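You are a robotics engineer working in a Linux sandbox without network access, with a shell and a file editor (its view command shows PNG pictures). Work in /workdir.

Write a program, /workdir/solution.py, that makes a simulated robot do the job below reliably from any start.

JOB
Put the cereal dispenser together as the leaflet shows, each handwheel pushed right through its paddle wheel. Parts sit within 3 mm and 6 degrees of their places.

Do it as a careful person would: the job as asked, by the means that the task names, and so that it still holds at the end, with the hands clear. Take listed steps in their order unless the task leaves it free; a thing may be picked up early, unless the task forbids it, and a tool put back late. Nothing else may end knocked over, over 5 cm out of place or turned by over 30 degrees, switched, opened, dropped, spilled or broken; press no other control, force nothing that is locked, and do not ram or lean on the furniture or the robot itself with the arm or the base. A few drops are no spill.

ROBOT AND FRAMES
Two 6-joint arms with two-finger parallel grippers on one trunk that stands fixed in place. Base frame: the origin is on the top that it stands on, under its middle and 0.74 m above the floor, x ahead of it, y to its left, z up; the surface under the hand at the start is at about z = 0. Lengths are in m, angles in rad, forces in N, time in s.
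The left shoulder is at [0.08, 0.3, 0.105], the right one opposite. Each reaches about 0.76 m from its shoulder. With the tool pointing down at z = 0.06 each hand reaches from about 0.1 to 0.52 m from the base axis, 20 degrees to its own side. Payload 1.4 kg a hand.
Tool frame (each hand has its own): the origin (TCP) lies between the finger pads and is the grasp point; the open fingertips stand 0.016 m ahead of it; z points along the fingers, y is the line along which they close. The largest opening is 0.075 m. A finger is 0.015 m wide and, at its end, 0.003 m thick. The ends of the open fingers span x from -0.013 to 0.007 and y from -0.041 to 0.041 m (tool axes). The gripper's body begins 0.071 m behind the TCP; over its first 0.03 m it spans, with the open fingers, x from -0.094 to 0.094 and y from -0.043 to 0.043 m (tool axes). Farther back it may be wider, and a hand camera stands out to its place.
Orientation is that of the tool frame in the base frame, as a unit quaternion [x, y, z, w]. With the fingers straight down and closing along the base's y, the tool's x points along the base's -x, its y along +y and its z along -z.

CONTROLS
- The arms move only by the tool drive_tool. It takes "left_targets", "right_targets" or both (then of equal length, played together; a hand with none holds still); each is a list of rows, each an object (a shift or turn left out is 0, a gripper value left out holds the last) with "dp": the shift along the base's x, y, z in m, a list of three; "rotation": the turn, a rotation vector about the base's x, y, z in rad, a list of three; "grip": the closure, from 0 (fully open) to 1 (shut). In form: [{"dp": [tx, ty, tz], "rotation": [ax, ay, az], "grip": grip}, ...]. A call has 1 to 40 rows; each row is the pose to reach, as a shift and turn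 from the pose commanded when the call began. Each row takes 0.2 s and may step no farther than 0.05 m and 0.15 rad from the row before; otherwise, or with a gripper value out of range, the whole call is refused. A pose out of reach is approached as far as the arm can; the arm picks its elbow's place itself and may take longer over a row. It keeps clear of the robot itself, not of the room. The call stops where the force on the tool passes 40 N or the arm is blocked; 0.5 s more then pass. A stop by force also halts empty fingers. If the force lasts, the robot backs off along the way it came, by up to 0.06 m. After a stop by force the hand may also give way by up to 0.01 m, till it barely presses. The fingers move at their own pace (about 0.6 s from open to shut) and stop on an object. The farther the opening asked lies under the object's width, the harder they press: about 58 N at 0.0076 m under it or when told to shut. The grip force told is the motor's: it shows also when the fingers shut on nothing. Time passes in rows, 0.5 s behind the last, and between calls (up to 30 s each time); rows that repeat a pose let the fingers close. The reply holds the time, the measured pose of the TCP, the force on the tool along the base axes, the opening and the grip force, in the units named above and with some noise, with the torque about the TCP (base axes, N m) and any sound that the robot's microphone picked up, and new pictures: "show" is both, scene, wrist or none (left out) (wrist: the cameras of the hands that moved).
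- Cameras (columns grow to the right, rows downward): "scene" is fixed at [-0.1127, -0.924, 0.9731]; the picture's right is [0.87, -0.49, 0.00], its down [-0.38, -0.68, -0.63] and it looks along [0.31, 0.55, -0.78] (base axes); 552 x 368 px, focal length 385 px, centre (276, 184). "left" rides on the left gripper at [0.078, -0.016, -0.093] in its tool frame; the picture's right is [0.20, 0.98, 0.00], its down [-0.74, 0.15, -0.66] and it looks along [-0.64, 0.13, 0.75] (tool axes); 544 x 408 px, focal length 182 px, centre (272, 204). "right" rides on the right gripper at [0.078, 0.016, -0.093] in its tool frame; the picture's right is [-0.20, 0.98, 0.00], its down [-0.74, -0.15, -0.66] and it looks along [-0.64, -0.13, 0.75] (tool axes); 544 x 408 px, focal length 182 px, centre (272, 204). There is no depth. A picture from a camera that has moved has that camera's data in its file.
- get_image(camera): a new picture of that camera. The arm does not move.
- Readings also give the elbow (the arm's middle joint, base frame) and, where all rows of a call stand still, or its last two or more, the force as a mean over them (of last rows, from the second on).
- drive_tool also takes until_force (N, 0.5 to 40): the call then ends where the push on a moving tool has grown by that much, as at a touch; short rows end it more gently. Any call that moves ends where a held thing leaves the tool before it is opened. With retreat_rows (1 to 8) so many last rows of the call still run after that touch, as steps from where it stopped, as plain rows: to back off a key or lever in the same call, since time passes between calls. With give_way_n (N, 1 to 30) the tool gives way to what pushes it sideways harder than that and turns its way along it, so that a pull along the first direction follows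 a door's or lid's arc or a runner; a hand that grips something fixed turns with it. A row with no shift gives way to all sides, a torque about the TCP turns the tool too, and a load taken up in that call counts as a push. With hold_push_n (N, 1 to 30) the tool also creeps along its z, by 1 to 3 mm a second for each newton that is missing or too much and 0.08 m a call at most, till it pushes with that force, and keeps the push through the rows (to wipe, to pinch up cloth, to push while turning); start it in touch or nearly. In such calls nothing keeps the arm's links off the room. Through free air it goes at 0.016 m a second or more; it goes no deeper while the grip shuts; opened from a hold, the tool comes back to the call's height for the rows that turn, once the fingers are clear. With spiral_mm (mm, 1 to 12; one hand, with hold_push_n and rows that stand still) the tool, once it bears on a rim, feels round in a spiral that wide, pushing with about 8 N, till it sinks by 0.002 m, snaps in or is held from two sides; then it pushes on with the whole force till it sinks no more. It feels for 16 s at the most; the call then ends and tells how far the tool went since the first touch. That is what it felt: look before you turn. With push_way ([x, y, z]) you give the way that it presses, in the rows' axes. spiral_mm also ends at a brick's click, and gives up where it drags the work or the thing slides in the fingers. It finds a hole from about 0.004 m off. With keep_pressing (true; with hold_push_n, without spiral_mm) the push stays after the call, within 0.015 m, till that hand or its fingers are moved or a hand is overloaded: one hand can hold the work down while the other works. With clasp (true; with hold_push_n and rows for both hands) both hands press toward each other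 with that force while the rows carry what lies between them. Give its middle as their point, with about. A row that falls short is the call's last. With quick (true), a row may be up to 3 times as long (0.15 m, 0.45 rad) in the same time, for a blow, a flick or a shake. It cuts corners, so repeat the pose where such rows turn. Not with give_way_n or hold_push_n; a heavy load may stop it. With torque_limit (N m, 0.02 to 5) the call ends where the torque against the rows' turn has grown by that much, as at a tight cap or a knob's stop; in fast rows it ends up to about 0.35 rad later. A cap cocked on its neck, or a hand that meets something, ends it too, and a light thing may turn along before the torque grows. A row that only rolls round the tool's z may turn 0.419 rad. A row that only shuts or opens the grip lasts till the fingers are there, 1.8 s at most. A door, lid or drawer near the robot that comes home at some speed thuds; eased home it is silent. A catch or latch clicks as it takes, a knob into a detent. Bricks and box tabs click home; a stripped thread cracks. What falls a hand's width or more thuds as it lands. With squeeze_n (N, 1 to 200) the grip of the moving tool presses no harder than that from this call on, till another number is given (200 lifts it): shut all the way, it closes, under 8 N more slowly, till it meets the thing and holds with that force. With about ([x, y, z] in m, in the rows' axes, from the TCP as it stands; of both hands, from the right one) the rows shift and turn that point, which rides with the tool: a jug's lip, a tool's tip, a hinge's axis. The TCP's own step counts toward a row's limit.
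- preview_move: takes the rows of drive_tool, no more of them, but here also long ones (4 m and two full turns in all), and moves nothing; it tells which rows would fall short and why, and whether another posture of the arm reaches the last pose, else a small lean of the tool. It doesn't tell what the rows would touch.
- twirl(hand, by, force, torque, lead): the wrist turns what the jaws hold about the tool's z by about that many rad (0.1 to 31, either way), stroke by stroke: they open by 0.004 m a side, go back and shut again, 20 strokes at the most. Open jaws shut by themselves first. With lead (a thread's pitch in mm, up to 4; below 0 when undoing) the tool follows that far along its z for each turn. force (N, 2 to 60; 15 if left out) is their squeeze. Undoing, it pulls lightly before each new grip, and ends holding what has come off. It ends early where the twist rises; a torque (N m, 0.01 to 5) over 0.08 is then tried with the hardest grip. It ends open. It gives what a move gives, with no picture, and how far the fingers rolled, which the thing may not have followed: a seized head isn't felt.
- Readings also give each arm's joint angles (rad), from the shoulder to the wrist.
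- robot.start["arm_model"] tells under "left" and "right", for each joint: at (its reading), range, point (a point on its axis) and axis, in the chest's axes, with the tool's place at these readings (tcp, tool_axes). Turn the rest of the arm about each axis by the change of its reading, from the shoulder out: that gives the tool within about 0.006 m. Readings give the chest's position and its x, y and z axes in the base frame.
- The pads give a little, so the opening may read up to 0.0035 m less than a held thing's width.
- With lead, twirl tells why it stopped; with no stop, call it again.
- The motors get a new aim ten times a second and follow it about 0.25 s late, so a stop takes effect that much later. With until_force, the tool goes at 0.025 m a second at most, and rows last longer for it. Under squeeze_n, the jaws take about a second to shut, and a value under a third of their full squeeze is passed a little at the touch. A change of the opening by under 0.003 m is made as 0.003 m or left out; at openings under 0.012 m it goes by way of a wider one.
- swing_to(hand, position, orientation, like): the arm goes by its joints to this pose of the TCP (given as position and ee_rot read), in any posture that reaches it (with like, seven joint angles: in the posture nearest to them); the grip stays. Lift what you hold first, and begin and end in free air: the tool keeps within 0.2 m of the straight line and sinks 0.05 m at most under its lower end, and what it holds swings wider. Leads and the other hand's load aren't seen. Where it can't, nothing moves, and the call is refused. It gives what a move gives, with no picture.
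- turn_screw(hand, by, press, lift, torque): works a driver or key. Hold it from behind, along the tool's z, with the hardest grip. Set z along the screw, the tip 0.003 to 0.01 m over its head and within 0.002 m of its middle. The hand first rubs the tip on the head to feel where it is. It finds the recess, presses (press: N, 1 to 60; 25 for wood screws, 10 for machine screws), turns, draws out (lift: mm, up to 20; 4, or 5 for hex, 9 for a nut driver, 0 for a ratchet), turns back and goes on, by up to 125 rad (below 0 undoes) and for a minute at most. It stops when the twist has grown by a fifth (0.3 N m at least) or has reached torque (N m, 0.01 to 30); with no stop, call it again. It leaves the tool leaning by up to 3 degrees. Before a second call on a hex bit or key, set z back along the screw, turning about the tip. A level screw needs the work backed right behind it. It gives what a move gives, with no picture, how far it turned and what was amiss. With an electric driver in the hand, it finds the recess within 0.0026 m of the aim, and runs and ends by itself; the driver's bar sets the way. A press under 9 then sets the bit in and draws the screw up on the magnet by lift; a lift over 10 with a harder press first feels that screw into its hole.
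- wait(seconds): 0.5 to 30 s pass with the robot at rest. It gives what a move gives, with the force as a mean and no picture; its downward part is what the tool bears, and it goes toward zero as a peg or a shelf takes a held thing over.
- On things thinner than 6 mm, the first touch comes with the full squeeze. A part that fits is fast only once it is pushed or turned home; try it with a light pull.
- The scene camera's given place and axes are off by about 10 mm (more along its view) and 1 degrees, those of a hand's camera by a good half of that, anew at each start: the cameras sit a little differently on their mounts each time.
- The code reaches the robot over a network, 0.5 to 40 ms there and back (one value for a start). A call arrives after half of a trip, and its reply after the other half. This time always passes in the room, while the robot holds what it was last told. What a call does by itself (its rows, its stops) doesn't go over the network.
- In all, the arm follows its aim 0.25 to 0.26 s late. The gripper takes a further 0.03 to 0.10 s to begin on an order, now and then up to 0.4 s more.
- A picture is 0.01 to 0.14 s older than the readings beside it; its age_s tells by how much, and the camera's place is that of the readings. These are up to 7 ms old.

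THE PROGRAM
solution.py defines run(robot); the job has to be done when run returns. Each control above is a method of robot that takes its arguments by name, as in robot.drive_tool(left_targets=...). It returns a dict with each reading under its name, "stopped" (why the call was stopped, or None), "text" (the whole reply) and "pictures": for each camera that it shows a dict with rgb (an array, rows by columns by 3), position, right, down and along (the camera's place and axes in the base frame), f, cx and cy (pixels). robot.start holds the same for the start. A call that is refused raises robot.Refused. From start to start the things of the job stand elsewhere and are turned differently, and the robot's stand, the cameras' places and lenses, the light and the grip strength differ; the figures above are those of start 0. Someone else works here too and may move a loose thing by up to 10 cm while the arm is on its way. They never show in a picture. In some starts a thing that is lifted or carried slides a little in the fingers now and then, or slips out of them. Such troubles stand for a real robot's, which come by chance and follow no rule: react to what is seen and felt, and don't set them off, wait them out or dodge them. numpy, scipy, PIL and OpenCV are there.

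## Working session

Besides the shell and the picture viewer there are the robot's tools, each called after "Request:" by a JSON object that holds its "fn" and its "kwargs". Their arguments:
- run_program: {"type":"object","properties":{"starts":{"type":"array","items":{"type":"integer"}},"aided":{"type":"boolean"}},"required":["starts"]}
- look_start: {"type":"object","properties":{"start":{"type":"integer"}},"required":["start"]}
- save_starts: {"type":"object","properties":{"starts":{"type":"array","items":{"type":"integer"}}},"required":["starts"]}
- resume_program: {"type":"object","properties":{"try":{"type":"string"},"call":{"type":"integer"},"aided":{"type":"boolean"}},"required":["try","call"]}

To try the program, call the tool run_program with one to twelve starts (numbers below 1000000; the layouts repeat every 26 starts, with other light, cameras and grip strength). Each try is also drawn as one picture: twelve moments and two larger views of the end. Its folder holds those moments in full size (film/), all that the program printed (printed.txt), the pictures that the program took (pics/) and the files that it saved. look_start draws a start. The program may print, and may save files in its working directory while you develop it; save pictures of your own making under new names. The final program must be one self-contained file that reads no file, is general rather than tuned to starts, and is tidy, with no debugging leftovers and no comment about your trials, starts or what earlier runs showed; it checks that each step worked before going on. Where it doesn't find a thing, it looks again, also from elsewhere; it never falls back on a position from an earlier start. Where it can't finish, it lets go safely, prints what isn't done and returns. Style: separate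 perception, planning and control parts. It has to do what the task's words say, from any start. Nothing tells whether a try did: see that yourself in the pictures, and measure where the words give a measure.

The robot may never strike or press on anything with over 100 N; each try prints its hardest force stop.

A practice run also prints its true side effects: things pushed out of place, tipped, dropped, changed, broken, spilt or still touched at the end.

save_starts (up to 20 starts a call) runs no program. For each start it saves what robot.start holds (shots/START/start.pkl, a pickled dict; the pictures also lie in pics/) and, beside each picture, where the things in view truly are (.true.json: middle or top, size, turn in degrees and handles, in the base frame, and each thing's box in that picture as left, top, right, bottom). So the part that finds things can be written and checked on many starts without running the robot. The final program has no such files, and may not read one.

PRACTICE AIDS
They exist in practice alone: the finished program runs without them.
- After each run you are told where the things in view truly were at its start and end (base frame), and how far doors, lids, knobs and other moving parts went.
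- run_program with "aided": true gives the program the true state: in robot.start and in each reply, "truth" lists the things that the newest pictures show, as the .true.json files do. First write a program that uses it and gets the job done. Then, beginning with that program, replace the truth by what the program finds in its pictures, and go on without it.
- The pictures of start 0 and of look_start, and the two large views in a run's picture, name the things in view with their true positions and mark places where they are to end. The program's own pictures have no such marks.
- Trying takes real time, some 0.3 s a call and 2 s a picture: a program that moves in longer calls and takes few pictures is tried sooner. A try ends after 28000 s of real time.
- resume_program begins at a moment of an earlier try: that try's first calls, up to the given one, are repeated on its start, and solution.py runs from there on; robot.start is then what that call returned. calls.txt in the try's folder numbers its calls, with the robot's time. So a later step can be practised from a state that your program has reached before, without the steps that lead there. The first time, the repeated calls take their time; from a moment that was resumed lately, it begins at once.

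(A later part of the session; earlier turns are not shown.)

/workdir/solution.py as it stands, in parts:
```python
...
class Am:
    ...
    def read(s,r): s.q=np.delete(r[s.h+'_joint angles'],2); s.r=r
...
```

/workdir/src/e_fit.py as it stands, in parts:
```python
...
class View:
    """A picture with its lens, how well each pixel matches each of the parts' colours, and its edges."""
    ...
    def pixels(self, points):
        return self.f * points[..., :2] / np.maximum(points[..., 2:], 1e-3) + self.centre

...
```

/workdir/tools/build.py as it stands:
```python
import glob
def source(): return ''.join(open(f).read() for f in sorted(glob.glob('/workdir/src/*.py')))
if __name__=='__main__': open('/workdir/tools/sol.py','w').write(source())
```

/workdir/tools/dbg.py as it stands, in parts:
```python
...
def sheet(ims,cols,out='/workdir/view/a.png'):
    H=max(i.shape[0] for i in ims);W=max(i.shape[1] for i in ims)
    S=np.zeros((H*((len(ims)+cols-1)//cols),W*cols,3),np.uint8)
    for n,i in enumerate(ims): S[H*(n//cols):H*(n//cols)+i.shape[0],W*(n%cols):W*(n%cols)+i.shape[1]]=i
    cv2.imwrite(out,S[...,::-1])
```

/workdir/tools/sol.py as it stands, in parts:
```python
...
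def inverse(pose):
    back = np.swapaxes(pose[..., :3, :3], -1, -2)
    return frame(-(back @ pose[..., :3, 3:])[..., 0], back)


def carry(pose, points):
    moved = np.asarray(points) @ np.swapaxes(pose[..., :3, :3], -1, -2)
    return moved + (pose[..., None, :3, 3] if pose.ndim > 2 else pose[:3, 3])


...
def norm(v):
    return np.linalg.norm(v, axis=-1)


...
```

```bash
cd /workdir; cat view/lay.txt | cut -c1-330; ls start0 start0/pics; cat tools/mont.py
```

```text
===== 0 cam [-0.1127 -0.924   0.9731] [ 0.3081  0.5497 -0.7765] 384.6 L [0.3995, 0.2935, 0.1164] R [0.3997, -0.293, 0.1226] [-0.0001, -0.0, 0.105] [0.06, 0.3, -0.0409]
   card deck              [0.585, 0.62, 0.01] [0.066, 0.092, 0.019] -83.0 0 nobox 
   cereal hopper          [0.371, -0.089, 0.065] [0.095, 0.095, 0.13] -103.0 0  
   cereal hopper          [0.436, -0.412, 0.065] [0.095, 0.095, 0.13] -97.0 0  
   crumb tray             [0.34, -0.752, 0.01] [0.2, 0.08, 0.02] 3.0 0  
   dispenser bridge       [0.278, 0.175, 0.006] [0.28, 0.072, 0.012] -12.0 0 nobox 
   dispenser chute        [0.095, -0.132, 0.033] [0.058, 0.058, 0.066] -93.0 0 nobox 
   dispenser chute        [0.136, -0.48, 0.033] [0.058, 0.058, 0.066] -67.0 0 nobox 
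   dispenser leaflet      [0.581, 0.105, 0.133] [0.42, 0.193, 0.265] -86.0 0  
   dispenser stand        [0.274, -0.309, 0.065] [0.28, 0.124, 0.13] -90.0 0  
   green handwheel        [0.217, -0.662, 0.017] [0.034, 0.034, 0.085] -90.0 90 nobox 
   green hopper lid       [0.396, -0.609, 0.016] [0.097, 0.097, 0.032] -84.0 0  
   orange handwheel       [0.217, 0.062, 0.017] [0.034, 0.034, 0.085] -90.0 90 nobox 
   orange hopper lid      [0.34, 0.041, 0.016] [0.097, 0.097, 0.032] -88.0 0 nobox 
   paddle wheel           [0.121, -0.037, 0.019] [0.042, 0.038, 0.051] -99.0 90 nobox 
   paddle wheel           [0.18, -0.593, 0.019] [0.042, 0.038, 0.051] -53.0 90 nobox 
===== 1 cam [-0.8179 -1.2511  1.1766] [ 0.5835  0.5639 -0.5844] 505.5 L [0.398, 0.2921, 0.1251] R [0.1623, -0.5435, 0.1252] [0.0, -0.0002, 0.1049] [0.06, 0.3, -0.0409]
   cereal hopper          [0.394, 0.025, 0.065] [0.095, 0.095, 0.13] -87.0 0 nobox 
   cereal hopper          [0.431, -0.319, 0.065] [0.095, 0.095, 0.13] -114.0 0  
   crumb tray             [0.265, -0.661, 0.01] [0.2, 0.08, 0.02] -3.0 0  
   dispenser bridge       [0.281, 0.29, 0.006] [0.28, 0.072, 0.012] -19.0 0 nobox 
   dispenser chute        [0.133, 0.01, 0.033] [0.058, 0.058, 0.066] -100.0 0 nobox 
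   dispenser chute        [0.166, -0.41, 0.033] [0.058, 0.058, 0.066] -77.0 0  
   dispenser leaflet      [0.584, 0.126, 0.133] [0.42, 0.193, 0.265] -93.0 0  
   dispenser stand        [0.255, -0.199, 0.065] [0.28, 0.124, 0.13] -81.0 0  
   green handwheel        [0.217, -0.562, 0.017] [0.034, 0.034, 0.085] -90.0 90  
   green hopper lid       [0.403, -0.465, 0.016] [0.097, 0.097, 0.032] -101.0 0  
   orange handwheel       [0.217, 0.162, 0.017] [0.034, 0.034, 0.085] -90.0 90 nobox 
   orange hopper lid      [0.33, 0.142, 0.016] [0.097, 0.097, 0.032] -90.0 0 nobox 
   paddle wheel           [0.135, -0.484, 0.019] [0.042, 0.038, 0.051] -95.0 90  
   paddle wheel           [0.296, 0.053, 0.019] [0.042, 0.038, 0.051] -99.0 90 nobox 
===== 2 cam [-0.2461 -0.7109  1.0317] [ 0.4211  0.4233 -0.8022] 397.3 L [0.4003, 0.2925, 0.1172] R [0.3884, -0.2178, 0.1241] [-0.0001, 0.0002, 0.1049] [0.06, 0.3, -0.0409]
   cereal hopper          [0.362, -0.082, 0.065] [0.095, 0.095, 0.13] -74.0 0  
   cereal hopper          [0.382, -0.385, 0.065] [0.095, 0.095, 0.13] -123.0 0  
   crumb tray             [0.249, -0.678, 0.01] [0.2, 0.08, 0.02] 18.0 0 nobox 
   dispenser bridge       [0.322, 0.276, 0.006] [0.28, 0.072, 0.012] 7.0 0 nobox 
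   dispenser chute        [0.099, -0.047, 0.033] [0.058, 0.058, 0.066] -71.0 0 nobox 
   dispenser chute        [0.179, -0.405, 0.033] [0.058, 0.058, 0.066] -105.0 0 nobox 
   dispenser leaflet      [0.596, 0.16, 0.133] [0.42, 0.193, 0.265] -92.0 0  
   dispenser stand        [0.222, -0.207, 0.065] [0.28, 0.124, 0.13] -90.0 0  
   green handwheel        [0.217, -0.562, 0.017] [0.034, 0.034, 0.085] -90.0 90 nobox 
   green hopper lid       [0.33, -0.542, 0.016] [0.097, 0.097, 0.032] -90.0 0  
   orange handwheel       [0.217, 0.162, 0.017] [0.034, 0.034, 0.085] -90.0 90 nobox 
   orange hopper lid      [0.37, 0.087, 0.016] [0.097, 0.097, 0.032] -91.0 0  
   paddle wheel           [0.139, -0.49, 0.019] [0.042, 0.038, 0.051] -68.0 90 nobox 
   paddle wheel           [0.268, 0.072, 0.019] [0.042, 0.038, 0.051] -74.0 90 nobox 
===== 3 cam [-0.342  -1.0038  1.2622] [ 0.3628  0.4838 -0.7965] 505.5 L [0.4004, 0.293, 0.1234] R [0.1628, -0.5446, 0.1231] [-0.0001, -0.0001, 0.105] [0.06, 0.3, -0.0409]
   cereal hopper          [0.399, -0.417, 0.065] [0.095, 0.095, 0.13] -70.0 0  
   cereal hopper          [0.421, -0.112, 0.065] [0.095, 0.095, 0.13] -66.0 0 nobox 
   crumb tray             [0.213, -0.707, 0.01] [0.2, 0.08, 0.02] -16.0 0  
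   dispenser bridge       [0.293, 0.285, 0.006] [0.28, 0.072, 0.012] -1.0 0 nobox 
   dispenser chute        [0.171, 0.019, 0.033] [0.058, 0.058, 0.066] -92.0 0 nobox 
   dispenser chute        [0.265, -0.412, 0.033] [0.058, 0.058, 0.066] -84.0 0  
   dispenser leaflet      [0.571, 0.184, 0.133] [0.42, 0.193, 0.265] -91.0 0 nobox 
   dispenser stand        [0.245, -0.199, 0.065] [0.28, 0.124, 0.13] -84.0 0  
   green handwheel        [0.217, -0.562, 0.017] [0.034, 0.034, 0.085] -90.0 90  
   green hopper lid       [0.357, -0.573, 0.016] [0.097, 0.097, 0.032] -92.0 0  
   orange handwheel       [0.217, 0.162, 0.017] [0.034, 0.034, 0.085] -90.0 90 nobox 
   orange hopper lid      [0.382, 0.129, 0.016] [0.097, 0.097, 0.032] -81.0 0 nobox 
   paddle wheel           [0.118, 0.1, 0.019] [0.042, 0.038, 0.051] -106.0 90 nobox 
   paddle wheel           [0.13, -0.415, 0.019] [0.042, 0.038, 0.051] -66.0 90  
===== 5 cam [-0.2898  0.6072  1.1446] [ 0.3957 -0.5105 -0.7634] 505.5 L [0.4001, 0.2925, 0.1283] R [0.3999, -0.2921, 0.1214] [-0.0, 0.0001, 0.1047] [0.06, 0.3, -0.0409]
   card deck              [0.585, 0.62, 0.01] [0.066, 0.092, 0.019] -83.0 0 nobox 
   cereal hopper          [0.371, -0.084, 0.065] [0.095, 0.095, 0.13] -76.0 0  
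   cereal hopper          [0.458, -0.467, 0.065] [0.095, 0.095, 0.13] -66.0 0  
   crumb tray             [0.203, -0.764, 0.01] [0.2, 0.08, 0.02] 6.0 0 nobox 
   dispenser bridge       [0.209, 0.175, 0.006] [0.28, 0.072, 0.012] 1.0 0 nobox 
   dispenser chute        [0.101, -0.439, 0.033] [0.058, 0.058, 0.066] -98.0 0 nobox 
   dispenser chute        [0.119, -0.108, 0.033] [0.058, 0.058, 0.066] -125.0 0 nobox 
   dispenser leaflet      [0.591, 0.028, 0.133] [0.42, 0.193, 0.265] -85.0 0  
   dispenser stand        [0.236, -0.309, 0.065] [0.28, 0.124, 0.13] -87.0 0  
   green handwheel        [0.217, -0.662, 0.017] [0.034, 0.034, 0.085] -90.0 90 nobox 
   green hopper lid       [0.344, -0.624, 0.016] [0.097, 0.097, 0.032] -104.0 0  
   orange handwheel       [0.217, 0.062, 0.017] [0.034, 0.034, 0.085] -90.0 90 nobox 
   orange hopper lid      [0.377, 0.045, 0.016] [0.097, 0.097, 0.032] -96.0 0  
   paddle wheel           [0.183, -0.498, 0.019] [0.042, 0.038, 0.051] -114.0 90 nobox 
   paddle wheel           [0.244, -0.086, 0.019] [0.042, 0.038, 0.051] -96.0 90 nobox 
===== 6 cam [-0.1822  0.4843  0.8361] [ 0.448  -0.6012 -0.6617] 505.5 L [0.3995, 0.2922, 0.116] R [0.3998, -0.2918, 0.1226] [-0.0001, 0.0, 0.1052] [0.06, 0.3, -0.0409]
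   card deck              [0.585, 0.62, 0.01] [0.066, 0.092, 0.019] -83.0 0 nobox 
   cereal hopper          [0.321, -0.075, 0.065] [0.095, 0.095, 0.13] -87.0 0  
   cereal hopper          [0.426, -0.489, 0.065] [0.095, 0.095, 0.13] -85.0 0  
   crumb tray             [0.278, -0.786, 0.01] [0.2, 0.08, 0.02] -23.0 0 nobox 
   dispenser bridge       [0.252, 0.188, 0.006] [0.28, 0.072, 0.012] -10.0 0 nobox 
   dispenser chute        [0.147, -0.534, 0.033] [0.058, 0.058, 0.066] -90.0 0 nobox 
   dispenser chute        [0.155, -0.1, 0.033] [0.058, 0.058, 0.066] -77.0 0 nobox 
   dispenser leaflet      [0.602, -0.021, 0.133] [0.42, 0.193, 0.265] -89.0 0  
   dispenser stand        [0.269, -0.302, 0.065] [0.28, 0.124, 0.13] -99.0 0  
   green handwheel        [0.217, -0.662, 0.017] [0.034, 0.034, 0.085] -90.0 90 nobox 
   green hopper lid       [0.352, -0.635, 0.016] [0.097, 0.097, 0.032] -80.0 0  
   orange handwheel       [0.217, 0.062, 0.017] [0.034, 0.034, 0.085] -90.0 90 nobox 
   orange hopper lid      [0.349, 0.054, 0.016] [0.097, 0.097, 0.032] -95.0 0 nobox 
   paddle wheel           [0.117, -0.611, 0.019] [0.042, 0.038, 0.051] -75.0 90 nobox 
   paddle wheel           [0.147, -0.007, 0.019] [0.042, 0.038, 0.051] -87.0 90 nobox 
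===== 7 cam [-0.2025 -0.6236  1.0093] [ 0.4175  0.3362 -0.8442] 361.5 L [0.3991, 0.293, 0.1196] R [0.3993, -0.2932, 0.1263] [0.0, 0.0, 0.1051] [0.06, 0.3, -0.0409]
   cereal hopper          [0.325, -0.318, 0.065] [0.095, 0.095, 0.13] -94.0 0  
   cereal hopper          [0.387, -0.031, 0.065] [0.095, 0.095, 0.13] -76.0 0  
   crumb tray             [0.187, -0.698, 0.01] [0.2, 0.08, 0.02] 2.0 0 nobox 
   dispenser bridge       [0.268, 0.281, 0.006] [0.28, 0.072, 0.012] 11.0 0 nobox 
   dispenser chute        [0.189, 0.002, 0.033] [0.058, 0.058, 0.066] -92.0 0 nobox 
   dispenser chute        [0.222, -0.387, 0.033] [0.058, 0.058, 0.066] -87.0 0 nobox 
   dispenser leaflet      [0.582, 0.134, 0.133] [0.42, 0.193, 0.265] -94.0 0  
   dispenser stand        [0.191, -0.196, 0.065] [0.28, 0.124, 0.13] -91.0 0 nobox 
   green handwheel        [0.217, -0.562, 0.017] [0.034, 0.034, 0.085] -90.0 90 nobox 
   green hopper lid       [0.442, -0.537, 0.016] [0.097, 0.097, 0.032] -83.0 0  
   orange handwheel       [0.217, 0.162, 0.017] [0.034, 0.034, 0.085] -90.0 90 nobox 
   orange hopper lid      [0.345, 0.121, 0.016] [0.097, 0.097, 0.032] -116.0 0 nobox 
   paddle wheel           [0.219, 0.085, 0.019] [0.042, 0.038, 0.051] -77.0 90 nobox 
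   paddle wheel           [0.332, -0.417, 0.019] [0.042, 0.038, 0.051] -79.0 90  
===== 8 cam [-0.485  -0.9249  1.1967] [ 0.483   0.458  -0.7463] 500.3 L [0.3999, 0.2926, 0.1139] R [0.1619, -0.543, 0.1221] [0.0001, 0.0002, 0.105] [0.06, 0.3, -0.0409]
   cereal hopper          [0.327, 0.021, 0.065] [0.095, 0.095, 0.13] -87.0 0 nobox 
   cereal hopper          [0.442, -0.292, 0.065] [0.095, 0.095, 0.13] -96.0 0  
   crumb tray             [0.18, -0.703, 0.01] [0.2, 0.08, 0.02] 20.0 0  
   dispenser bridge       [0.275, 0.309, 0.006] [0.28, 0.072, 0.012] 0.0 0 nobox 
   dispenser chute        [0.155, 0.004, 0.033] [0.058, 0.058, 0.066] -85.0 0 nobox 
   dispenser chute        [0.25, -0.412, 0.033] [0.058, 0.058, 0.066] -81.0 0  
   dispenser leaflet      [0.589, 0.156, 0.133] [0.42, 0.193, 0.265] -96.0 0  
   dispenser stand        [0.225, -0.204, 0.065] [0.28, 0.124, 0.13] -80.0 0  
   green handwheel        [0.217, -0.562, 0.017] [0.034, 0.034, 0.085] -90.0 90  
   green hopper lid       [0.379, -0.55, 0.016] [0.097, 0.097, 0.032] -71.0 0  
   orange handwheel       [0.217, 0.162, 0.017] [0.034, 0.034, 0.085] -90.0 90 nobox 
   orange hopper lid      [0.391, 0.161, 0.016] [0.097, 0.097, 0.032] -86.0 0 nobox 
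   paddle wheel           [0.15, -0.454, 0.019] [0.042, 0.038, 0.051] -109.0 90  
   paddle wheel           [0.215, 0.094, 0.019] [0.042, 0.038, 0.051] -67.0 90 nobox 
===== 9 cam [-0.3141 -0.9048  1.3295] [ 0.3854  0.4216 -0.8208] 486.5 L [0.3994, 0.292, 0.1151] R [0.4007, -0.2925, 0.1224] [0.0001, -0.0001, 0.1048] [0.06, 0.3, -0.0409]
   card deck              [0.585, 0.62, 0.01] [0.066, 0.092, 0.019] -83.0 0 nobox 
   cereal hopper          [0.325, -0.515, 0.065] [0.095, 0.095, 0.13] -90.0 0  
   cereal hopper          [0.338, -0.093, 0.065] [0.095, 0.095, 0.13] -89.0 0  
   crumb tray             [0.268, -0.764, 0.01] [0.2, 0.08, 0.02] -4.0 0 nobox 
   dispenser bridge       [0.261, 0.179, 0.006] [0.28, 0.072, 0.012] -10.0 0 nobox 
   dispenser chute        [0.123, -0.519, 0.033] [0.058, 0.058, 0.066] -70.0 0 nobox 
   dispenser chute        [0.126, -0.081, 0.033] [0.058, 0.058, 0.066] -122.0 0 nobox 
   dispenser leaflet      [0.601, 0.101, 0.133] [0.42, 0.193, 0.265] -91.0 0  
   dispenser stand        [0.276, -0.305, 0.065] [0.28, 0.124, 0.13] -83.0 0  
   green handwheel        [0.217, -0.662, 0.017] [0.034, 0.034, 0.085] -90.0 90 nobox 
   green hopper lid       [0.326, -0.645, 0.016] [0.097, 0.097, 0.032] -88.0 0  
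   orange handwheel       [0.217, 0.062, 0.017] [0.034, 0.034, 0.085] -90.0 90 nobox 
   orange hopper lid      [0.342, 0.032, 0.016] [0.097, 0.097, 0.032] -90.0 0 nobox 
   paddle wheel           [0.129, -0.612, 0.019] [0.042, 0.038, 0.051] -95.0 90 nobox 
   paddle wheel           [0.243, -0.068, 0.019] [0.042, 0.038, 0.051] -78.0 90 nobox 
===== 10 cam [-0.2233  0.2558  0.9899] [ 0.4037 -0.3725 -0.8356] 424.1 L [0.3995, 0.292, 0.1132] R [0.3994, -0.2919, 0.1229] [0.0002, 0.0001, 0.1048] [0.06, 0.3, -0.0409]
   card deck              [0.585, 0.62, 0.01] [0.066, 0.092, 0.019] -83.0 0 nobox 
   cereal hopper          [0.332, -0.08, 0.065] [0.095, 0.095, 0.13] -87.0 0  
   cereal hopper          [0.347, -0.515, 0.065] [0.095, 0.095, 0.13] -90.0 0  
   crumb tray             [0.199, -0.778, 0.01] [0.2, 0.08, 0.02] 1.0 0 nobox 
   dispenser bridge       [0.236, 0.173, 0.006] [0.28, 0.072, 0.012] -8.0 0 nobox 
   dispenser chute        [0.205, -0.094, 0.033] [0.058, 0.058, 0.066] -95.0 0 nobox 
   dispenser leaflet      [0.586, 0.094, 0.133] [0.42, 0.193, 0.265] -93.0 0  
   dispenser stand        [0.281, -0.296, 0.065] [0.28, 0.124, 0.13] -99.0 0  
   green handwheel        [0.217, -0.662, 0.017] [0.034, 0.034, 0.085] -90.0 90 nobox 
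   green hopper lid       [0.361, -0.64, 0.016] [0.097, 0.097, 0.032] -96.0 0  
   orange handwheel       [0.217, 0.062, 0.017] [0.034, 0.034, 0.085] -90.0 90 nobox 
   orange hopper lid      [0.347, 0.04, 0.016] [0.097, 0.097, 0.032] -86.0 0 nobox 
   paddle wheel           [0.174, -0.014, 0.019] [0.042, 0.038, 0.051] -92.0 90 nobox 
===== 11 cam [-0.6121 -1.2271  1.3209] [ 0.4568  0.5625 -0.6892] 505.5 L [0.3986, 0.2922, 0.1177] R [0.162, -0.5441, 0.1254] [-0.0001, 0.0001, 0.1049] [0.06, 0.3, -0.0409]
   cereal hopper          [0.414, -0.05, 0.065] [0.095, 0.095, 0.13] -89.0 0 nobox 
   cereal hopper          [0.437, -0.297, 0.065] [0.095, 0.095, 0.13] -84.0 0  
   crumb tray             [0.162, -0.656, 0.01] [0.2, 0.08, 0.02] -2.0 0  
   dispenser bridge       [0.286, 0.292, 0.006] [0.28, 0.072, 0.012] -21.0 0 nobox 
   dispenser chute        [0.123, -0.422, 0.033] [0.058, 0.058, 0.066] -109.0 0  
   dispenser chute        [0.166, -0.004, 0.033] [0.058, 0.058, 0.066] -111.0 0 nobox 
   dispenser leaflet      [0.588, 0.128, 0.133] [0.42, 0.193, 0.265] -89.0 0  
   dispenser stand        [0.212, -0.204, 0.065] [0.28, 0.124, 0.13] -95.0 0  
   green handwheel        [0.217, -0.562, 0.017] [0.034, 0.034, 0.085] -90.0 90  
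   green hopper lid       [0.342, -0.445, 0.016] [0.097, 0.097, 0.032] -57.0 0  
   orange handwheel       [0.217, 0.162, 0.017] [0.034, 0.034, 0.085] -90.0 90 nobox 
   orange hopper lid      [0.381, 0.12, 0.016] [0.097, 0.097, 0.032] -116.0 0 nobox 
   paddle wheel           [0.219, -0.49, 0.019] [0.042, 0.038, 0.051] -93.0 90  
===== 12 cam [-0.2642 -0.7682  0.9363] [ 0.4419  0.4354 -0.7843] 357.8 L [0.3995, 0.2924, 0.1279] R [0.3998, -0.2928, 0.122] [0.0, 0.0, 0.1049] [0.06, 0.3, -0.0409]
   cereal hopper          [0.325, -0.418, 0.065] [0.095, 0.095, 0.13] -95.0 0  
   cereal hopper          [0.325, 0.015, 0.065] [0.095, 0.095, 0.13] -90.0 0 nobox 
< truncated lines 171-224 >
....034, 0.034, 0.085] -90.0 90 nobox 
   green hopper lid       [0.411, -0.632, 0.016] [0.097, 0.097, 0.032] -83.0 0  
   orange handwheel       [0.217, 0.062, 0.017] [0.034, 0.034, 0.085] -90.0 90 nobox 
   orange hopper lid      [0.386, -0.01, 0.016] [0.097, 0.097, 0.032] -123.0 0  
   paddle wheel           [0.111, -0.585, 0.019] [0.042, 0.038, 0.051] -107.0 90 nobox 
   paddle wheel           [0.252, -0.041, 0.019] [0.042, 0.038, 0.051] -105.0 90 nobox 
===== 16 cam [-0.1619  0.1652  1.043 ] [ 0.39   -0.3366 -0.8571] 474.1 L [0.4002, 0.2922, 0.1148] R [0.3989, -0.2931, 0.1223] [-0.0002, 0.0001, 0.105] [0.06, 0.3, -0.0409]
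   card deck              [0.585, 0.62, 0.01] [0.066, 0.092, 0.019] -83.0 0 nobox 
   cereal hopper          [0.387, -0.436, 0.065] [0.095, 0.095, 0.13] -87.0 0  
   cereal hopper          [0.4, -0.1, 0.065] [0.095, 0.095, 0.13] -113.0 0  
   crumb tray             [0.225, -0.808, 0.01] [0.2, 0.08, 0.02] 8.0 0 nobox 
   dispenser bridge       [0.238, 0.2, 0.006] [0.28, 0.072, 0.012] 3.0 0 nobox 
   dispenser chute        [0.141, -0.502, 0.033] [0.058, 0.058, 0.066] -70.0 0 nobox 
   dispenser chute        [0.272, -0.103, 0.033] [0.058, 0.058, 0.066] -92.0 0 nobox 
   dispenser leaflet      [0.593, 0.032, 0.133] [0.42, 0.193, 0.265] -92.0 0  
   dispenser stand        [0.225, -0.295, 0.065] [0.28, 0.124, 0.13] -86.0 0  
   green handwheel        [0.217, -0.662, 0.017] [0.034, 0.034, 0.085] -90.0 90 nobox 
   green hopper lid       [0.352, -0.657, 0.016] [0.097, 0.097, 0.032] -81.0 0  
   orange handwheel       [0.217, 0.062, 0.017] [0.034, 0.034, 0.085] -90.0 90 nobox 
   orange hopper lid      [0.371, 0.04, 0.016] [0.097, 0.097, 0.032] -77.0 0 nobox 
   paddle wheel           [0.197, -0.038, 0.019] [0.042, 0.038, 0.051] -80.0 90 nobox 
   paddle wheel           [0.234, -0.588, 0.019] [0.042, 0.038, 0.051] -90.0 90 nobox 
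===== 17 cam [-0.2228 -1.1119  1.2203] [ 0.3057  0.5482 -0.7785] 446.5 L [0.4001, 0.2921, 0.118] R [0.3989, -0.2925, 0.1245] [-0.0001, 0.0001, 0.1048] [0.06, 0.3, -0.0409]
   card deck              [0.585, 0.62, 0.01] [0.066, 0.092, 0.019] -83.0 0 nobox 
   cereal hopper          [0.352, -0.071, 0.065] [0.095, 0.095, 0.13] -88.0 0  
   cereal hopper          [0.393, -0.513, 0.065] [0.095, 0.095, 0.13] -63.0 0  
   crumb tray             [0.187, -0.758, 0.01] [0.2, 0.08, 0.02] -3.0 0 nobox 
   dispenser bridge       [0.313, 0.204, 0.006] [0.28, 0.072, 0.012] 2.0 0 nobox 
   dispenser chute        [0.113, -0.444, 0.033] [0.058, 0.058, 0.066] -111.0 0 nobox 
   dispenser chute        [0.144, -0.101, 0.033] [0.058, 0.058, 0.066] -69.0 0 nobox 
   dispenser leaflet      [0.585, 0.127, 0.133] [0.42, 0.193, 0.265] -87.0 0  
   dispenser stand        [0.241, -0.305, 0.065] [0.28, 0.124, 0.13] -94.0 0  
   green handwheel        [0.217, -0.662, 0.017] [0.034, 0.034, 0.085] -90.0 90 nobox 
   green hopper lid       [0.384, -0.661, 0.016] [0.097, 0.097, 0.032] -102.0 0  
   orange handwheel       [0.217, 0.062, 0.017] [0.034, 0.034, 0.085] -90.0 90 nobox 
   orange hopper lid      [0.343, 0.048, 0.016] [0.097, 0.097, 0.032] -86.0 0 nobox 
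   paddle wheel           [0.185, -0.576, 0.019] [0.042, 0.038, 0.051] -91.0 90 nobox 
   paddle wheel           [0.225, -0.007, 0.019] [0.042, 0.038, 0.051] -90.0 90 nobox 
===== 18 cam [-0.3734 -1.0117  1.1856] [ 0.45    0.5172 -0.728 ] 505.5 L [0.3999, 0.2931, 0.1179] R [0.4, -0.2925, 0.1248] [-0.0001, -0.0, 0.1051] [0.06, 0.3, -0.0409]
   cereal hopper          [0.371, -0.081, 0.065] [0.095, 0.095, 0.13] -100.0 0  
   cereal hopper          [0.41, -0.337, 0.065] [0.095, 0.095, 0.13] -87.0 0  
   crumb tray             [0.317, -0.671, 0.01] [0.2, 0.08, 0.02] 14.0 0  
   dispenser bridge       [0.301, 0.292, 0.006] [0.28, 0.072, 0.012] -8.0 0 nobox 
   dispenser chute        [0.214, -0.409, 0.033] [0.058, 0.058, 0.066] -102.0 0 nobox 
   dispenser chute        [0.216, 0.002, 0.033] [0.058, 0.058, 0.066] -92.0 0 nobox 
   dispenser leaflet      [0.59, 0.103, 0.133] [0.42, 0.193, 0.265] -95.0 0  
   dispenser stand        [0.203, -0.202, 0.065] [0.28, 0.124, 0.13] -98.0 0 nobox 
   green handwheel        [0.217, -0.562, 0.017] [0.034, 0.034, 0.085] -90.0 90 nobox 
   green hopper lid       [0.343, -0.516, 0.016] [0.097, 0.097, 0.032] -58.0 0  
   orange handwheel       [0.217, 0.162, 0.017] [0.034, 0.034, 0.085] -90.0 90 nobox 
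   orange hopper lid      [0.383, 0.119, 0.016] [0.097, 0.097, 0.032] -78.0 0 nobox 
   paddle wheel           [0.109, -0.444, 0.019] [0.042, 0.038, 0.051] -113.0 90 nobox 
   paddle wheel           [0.266, 0.076, 0.019] [0.042, 0.038, 0.051] -74.0 90 nobox 
===== 19 cam [-0.4246 -0.9527  1.2078] [ 0.4668  0.4518 -0.7603] 505.5 L [0.3997, 0.2926, 0.1152] R [0.1821, -0.6209, 0.116] [0.0, -0.0001, 0.1051] [0.06, 0.3, -0.0409]
   cereal hopper          [0.364, -0.02, 0.065] [0.095, 0.095, 0.13] -81.0 0 nobox 
   cereal hopper          [0.371, -0.38, 0.065] [0.095, 0.095, 0.13] -107.0 0  
   crumb tray             [0.272, -0.694, 0.01] [0.2, 0.08, 0.02] -27.0 0  
   dispenser bridge       [0.282, 0.272, 0.006] [0.28, 0.072, 0.012] 7.0 0 nobox 
   dispenser chute        [0.2, 0.014, 0.033] [0.058, 0.058, 0.066] -97.0 0 nobox 
   dispenser chute        [0.248, -0.392, 0.033] [0.058, 0.058, 0.066] -82.0 0  
   dispenser leaflet      [0.585, 0.17, 0.133] [0.42, 0.193, 0.265] -86.0 0 nobox 
   dispenser stand        [0.218, -0.192, 0.065] [0.28, 0.124, 0.13] -88.0 0  
   green handwheel        [0.217, -0.562, 0.017] [0.034, 0.034, 0.085] -90.0 90  
   green hopper lid       [0.356, -0.518, 0.016] [0.097, 0.097, 0.032] -79.0 0  
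   orange handwheel       [0.217, 0.162, 0.017] [0.034, 0.034, 0.085] -90.0 90 nobox 
   orange hopper lid      [0.392, 0.125, 0.016] [0.097, 0.097, 0.032] -86.0 0 nobox 
   paddle wheel           [0.137, 0.1, 0.019] [0.042, 0.038, 0.051] -86.0 90 nobox 
   paddle wheel           [0.163, -0.395, 0.019] [0.042, 0.038, 0.051] -77.0 90  
===== 20 cam [-0.0688  0.419   0.9459] [ 0.3003 -0.5137 -0.8037] 418.1 L [0.3993, 0.2932, 0.1284] R [0.3993, -0.2919, 0.1219] [-0.0, 0.0, 0.1049] [0.06, 0.3, -0.0409]
   card deck              [0.585, 0.62, 0.01] [0.066, 0.092, 0.019] -83.0 0 nobox 
   cereal hopper          [0.316, -0.077, 0.065] [0.095, 0.095, 0.13] -86.0 0  
   cereal hopper          [0.412, -0.465, 0.065] [0.095, 0.095, 0.13] -90.0 0  
   crumb tray             [0.269, -0.801, 0.01] [0.2, 0.08, 0.02] 37.0 0 nobox 
   dispenser bridge       [0.308, 0.178, 0.006] [0.28, 0.072, 0.012] 6.0 0 nobox 
   dispenser chute        [0.143, -0.145, 0.033] [0.058, 0.058, 0.066] -90.0 0 nobox 
   dispenser leaflet      [0.592, 0.012, 0.133] [0.42, 0.193, 0.265] -87.0 0  
   dispenser stand        [0.271, -0.292, 0.065] [0.28, 0.124, 0.13] -88.0 0  
   green handwheel        [0.217, -0.662, 0.017] [0.034, 0.034, 0.085] -90.0 90 nobox 
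   green hopper lid       [0.418, -0.618, 0.016] [0.097, 0.097, 0.032] -116.0 0  
   orange handwheel       [0.217, 0.062, 0.017] [0.034, 0.034, 0.085] -90.0 90 nobox 
   orange hopper lid      [0.385, 0.044, 0.016] [0.097, 0.097, 0.032] -92.0 0 nobox 
   paddle wheel           [0.11, -0.012, 0.019] [0.042, 0.038, 0.051] -58.0 90 nobox 
   paddle wheel           [0.175, -0.554, 0.019] [0.042, 0.038, 0.051] -89.0 90 nobox 
===== 21 cam [-0.2726 -0.7584  0.911 ] [ 0.4319  0.4531 -0.7798] 351.1 L [0.4002, 0.2922, 0.1193] R [0.3887, -0.2191, 0.1259] [0.0, 0.0001, 0.105] [0.06, 0.3, -0.0409]
   cereal hopper          [0.392, 0.004, 0.065] [0.095, 0.095, 0.13] -59.0 0  
   cereal hopper          [0.447, -0.335, 0.065] [0.095, 0.095, 0.13] -99.0 0  
   crumb tray             [0.152, -0.697, 0.01] [0.2, 0.08, 0.02] 16.0 0 nobox 
   dispenser bridge       [0.328, 0.289, 0.006] [0.28, 0.072, 0.012] -21.0 0 nobox 
   dispenser chute        [0.137, -0.418, 0.033] [0.058, 0.058, 0.066] -72.0 0 nobox 
   dispenser chute        [0.152, -0.001, 0.033] [0.058, 0.058, 0.066] -117.0 0 nobox 
   dispenser leaflet      [0.598, 0.132, 0.133] [0.42, 0.193, 0.265] -88.0 0  
   dispenser stand        [0.237, -0.205, 0.065] [0.28, 0.124, 0.13] -85.0 0  
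   green handwheel        [0.217, -0.562, 0.017] [0.034, 0.034, 0.085] -90.0 90 nobox 
   green hopper lid       [0.367, -0.503, 0.016] [0.097, 0.097, 0.032] -69.0 0  
   orange handwheel       [0.217, 0.162, 0.017] [0.034, 0.034, 0.085] -90.0 90 nobox 
   orange hopper lid      [0.33, 0.14, 0.016] [0.097, 0.097, 0.032] -91.0 0 nobox 
   paddle wheel           [0.103, 0.086, 0.019] [0.042, 0.038, 0.051] -107.0 90 nobox 
   paddle wheel           [0.156, -0.499, 0.019] [0.042, 0.038, 0.051] -107.0 90 nobox 
===== 22 cam [-0.2094 -0.9794  1.231 ] [ 0.3458  0.5064 -0.79  ] 489.0 L [0.3981, 0.2928, 0.1166] R [0.1829, -0.6231, 0.1324] [0.0001, 0.0001, 0.1049] [0.06, 0.3, -0.0409]
   cereal hopper          [0.352, -0.11, 0.065] [0.095, 0.095, 0.13] -70.0 0 nobox 
   cereal hopper          [0.384, -0.383, 0.065] [0.095, 0.095, 0.13] -88.0 0  
   crumb tray             [0.306, -0.685, 0.01] [0.2, 0.08, 0.02] 0.0 0  
   dispenser bridge       [0.281, 0.297, 0.006] [0.28, 0.072, 0.012] 9.0 0 nobox 
   dispenser chute        [0.148, -0.394, 0.033] [0.058, 0.058, 0.066] -87.0 0  
   dispenser chute        [0.249, 0.008, 0.033] [0.058, 0.058, 0.066] -82.0 0 nobox 
   dispenser leaflet      [0.588, 0.135, 0.133] [0.42, 0.193, 0.265] -85.0 0 nobox 
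   dispenser stand        [0.2, -0.194, 0.065] [0.28, 0.124, 0.13] -87.0 0  
   green handwheel        [0.217, -0.562, 0.017] [0.034, 0.034, 0.085] -90.0 90  
   green hopper lid       [0.426, -0.532, 0.016] [0.097, 0.097, 0.032] -73.0 0  
   orange handwheel       [0.217, 0.162, 0.017] [0.034, 0.034, 0.085] -90.0 90 nobox 
   orange hopper lid      [0.385, 0.144, 0.016] [0.097, 0.097, 0.032] -88.0 0 nobox 
   paddle wheel           [0.252, -0.432, 0.019] [0.042, 0.038, 0.051] -123.0 90  
   paddle wheel           [0.26, 0.092, 0.019] [0.042, 0.038, 0.051] -81.0 90 nobox 
===== 23 cam [-0.3135 -1.1483  1.079 ] [ 0.433   0.6017 -0.6712] 505.5 L [0.4005, 0.2929, 0.1271] R [0.3804, -0.4049, 0.1271] [0.0001, 0.0001, 0.1051] [0.06, 0.3, -0.0409]
   cereal hopper          [0.369, -0.091, 0.065] [0.095, 0.095, 0.13] -86.0 0  
   cereal hopper          [0.371, -0.298, 0.065] [0.095, 0.095, 0.13] -102.0 0  
   crumb tray             [0.374, -0.677, 0.01] [0.2, 0.08, 0.02] 12.0 0  
   dispenser bridge       [0.28, 0.289, 0.006] [0.28, 0.072, 0.012] -10.0 0 nobox 
   dispenser chute        [0.159, -0.402, 0.033] [0.058, 0.058, 0.066] -91.0 0 nobox 
   dispenser chute        [0.236, 0.001, 0.033] [0.058, 0.058, 0.066] -78.0 0 nobox 
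   dispenser leaflet      [0.583, 0.108, 0.133] [0.42, 0.193, 0.265] -88.0 0  
   dispenser stand        [0.205, -0.201, 0.065] [0.28, 0.124, 0.13] -84.0 0 nobox 
   green handwheel        [0.217, -0.562, 0.017] [0.034, 0.034, 0.085] -90.0 90  
   green hopper lid       [0.352, -0.45, 0.016] [0.097, 0.097, 0.032] -93.0 0  
   orange handwheel       [0.217, 0.162, 0.017] [0.034, 0.034, 0.085] -90.0 90 nobox 
   orange hopper lid      [0.386, 0.044, 0.016] [0.097, 0.097, 0.032] -117.0 0 nobox 
   paddle wheel           [0.149, -0.006, 0.019] [0.042, 0.038, 0.051] -72.0 90 nobox 
   paddle wheel           [0.22, -0.494, 0.019] [0.042, 0.038, 0.051] -113.0 90 nobox 
===== 24 cam [-0.1731 -0.7908  0.927 ] [ 0.3459  0.4917 -0.7991] 347.2 L [0.3984, 0.2918, 0.1164] R [0.3992, -0.2923, 0.1228] [-0.0, 0.0001, 0.1049] [0.06, 0.3, -0.0409]
   cereal hopper          [0.323, 0.011, 0.065] [0.095, 0.095, 0.13] -92.0 0 nobox 
   cereal hopper          [0.345, -0.415, 0.065] [0.095, 0.095, 0.13] -83.0 0  
   crumb tray             [0.181, -0.677, 0.01] [0.2, 0.08, 0.02] -19.0 0 nobox 
   dispenser bridge       [0.313, 0.282, 0.006] [0.28, 0.072, 0.012] -5.0 0 nobox 
   dispenser chute        [0.146, -0.433, 0.033] [0.058, 0.058, 0.066] -113.0 0 nobox 
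   dispenser chute        [0.149, -0.043, 0.033] [0.058, 0.058, 0.066] -86.0 0 nobox 
   dispenser leaflet      [0.581, 0.11, 0.133] [0.42, 0.193, 0.265] -87.0 0  
   dispenser stand        [0.28, -0.201, 0.065] [0.28, 0.124, 0.13] -84.0 0  
   green handwheel        [0.217, -0.562, 0.017] [0.034, 0.034, 0.085] -90.0 90 nobox 
   green hopper lid       [0.403, -0.547, 0.016] [0.097, 0.097, 0.032] -94.0 0  
   orange handwheel       [0.217, 0.162, 0.017] [0.034, 0.034, 0.085] -90.0 90 nobox 
   orange hopper lid      [0.37, 0.163, 0.016] [0.097, 0.097, 0.032] -96.0 0 nobox 
   paddle wheel           [0.204, 0.096, 0.019] [0.042, 0.038, 0.051] -75.0 90 nobox 
   paddle wheel           [0.23, -0.407, 0.019] [0.042, 0.038, 0.051] -91.0 90 nobox 
===== 25 cam [-0.4187 -0.9853  1.244 ] [ 0.4677  0.4304 -0.772 ] 504.8 L [0.4004, 0.2919, 0.1164] R [0.4005, -0.2927, 0.1235] [0.0, 0.0001, 0.105] [0.06, 0.3, -0.0409]
   card deck              [0.585, 0.62, 0.01] [0.066, 0.092, 0.019] -83.0 0 nobox 
   cereal hopper          [0.319, -0.521, 0.065] [0.095, 0.095, 0.13] -96.0 0  
   cereal hopper          [0.359, -0.078, 0.065] [0.095, 0.095, 0.13] -99.0 0  
   crumb tray             [0.226, -0.789, 0.01] [0.2, 0.08, 0.02] 25.0 0 nobox 
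   dispenser bridge       [0.313, 0.207, 0.006] [0.28, 0.072, 0.012] -10.0 0 nobox 
   dispenser chute        [0.146, -0.367, 0.033] [0.058, 0.058, 0.066] -87.0 0 nobox 
   dispenser chute        [0.193, -0.093, 0.033] [0.058, 0.058, 0.066] -123.0 0 nobox 
   dispenser leaflet      [0.613, 0.073, 0.133] [0.42, 0.193, 0.265] -90.0 0  
   dispenser stand        [0.278, -0.298, 0.065] [0.28, 0.124, 0.13] -80.0 0  
   green handwheel        [0.217, -0.662, 0.017] [0.034, 0.034, 0.085] -90.0 90 nobox 
   green hopper lid       [0.417, -0.656, 0.016] [0.097, 0.097, 0.032] -115.0 0  
   orange handwheel       [0.217, 0.062, 0.017] [0.034, 0.034, 0.085] -90.0 90 nobox 
   orange hopper lid      [0.353, 0.071, 0.016] [0.097, 0.097, 0.032] -95.0 0 nobox 
   paddle wheel           [0.13, -0.58, 0.019] [0.042, 0.038, 0.051] -54.0 90 nobox 
   paddle wheel           [0.201, -0.001, 0.019] [0.042, 0.038, 0.051] -100.0 90 nobox 
start0:
pics

start0/pics:
000_left.json
000_left.png
000_right.json
000_right.png
000_scene.json
000_scene.png
import sys
from PIL import Image, ImageDraw
import os
# usage: mont.py out cols scale rot files...
out,cols,sc,rot=sys.argv[1],int(sys.argv[2]),float(sys.argv[3]),int(sys.argv[4])
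fs=sys.argv[5:]
ims=[]
for f in fs:
    crop=None
    if '@' in f:
        f,c=f.split('@'); crop=tuple(int(v) for v in c.split(','))
    a=Image.open(f).convert('RGB')
    if rot and 'scene' not in f and 'film' not in f: a=a.rotate(180)
    if crop: a=a.crop(crop)
    a=a.resize((int(a.width*sc),int(a.height*sc)),Image.LANCZOS)
    ImageDraw.Draw(a).text((3,3),os.path.basename(f),fill=(255,0,255)); ims.append(a)
W=max(a.width for a in ims);H=max(a.height for a in ims)
im=Image.new('RGB',(W*cols,H*((len(ims)+cols-1)//cols)))
for n,a in enumerate(ims): im.paste(a,(W*(n%cols),H*(n//cols)))
im.save(out)
```

```bash
cd /workdir; export OMP_NUM_THREADS=1 OPENBLAS_NUM_THREADS=1; python3 tools/build.py; cat > /tmp/v.py <<'E'
exec(open('/workdir/tools/dbg.py').read())
ims=[]
for run in ('005_start0','007_start9','007_start12'):
    L=pickle.load(open(f'/workdir/runs/{run}/log.pkl','rb'))
    for e in L:
        r=e[1] if isinstance(e,tuple) else e
        if not isinstance(r,dict) or not r.get('pictures'): continue
        for n,p in r['pictures'].items():
            if n=='scene': continue
            v=View(p)
            for t in r.get('truth',[]):
                if 'handwheel' in t['name']:
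                    c=carry(inverse(v.told_pose),np.array(t['centre']))
                    px=v.pixels(c)
                    if 0<c[2] and norm(c)<0.17 and np.all(px>70) and np.all(px<v.size-70):
                        x,y=px.astype(int); ims.append(cv2.resize(v.rgb[y-70:y+70,x-70:x+70][::-1,::-1].astype(np.uint8),None,fx=2,fy=2,interpolation=cv2.INTER_CUBIC))
print(len(ims)); sheet(ims[:8],4)
E
python3 /tmp/v.py
```

```text
25
```

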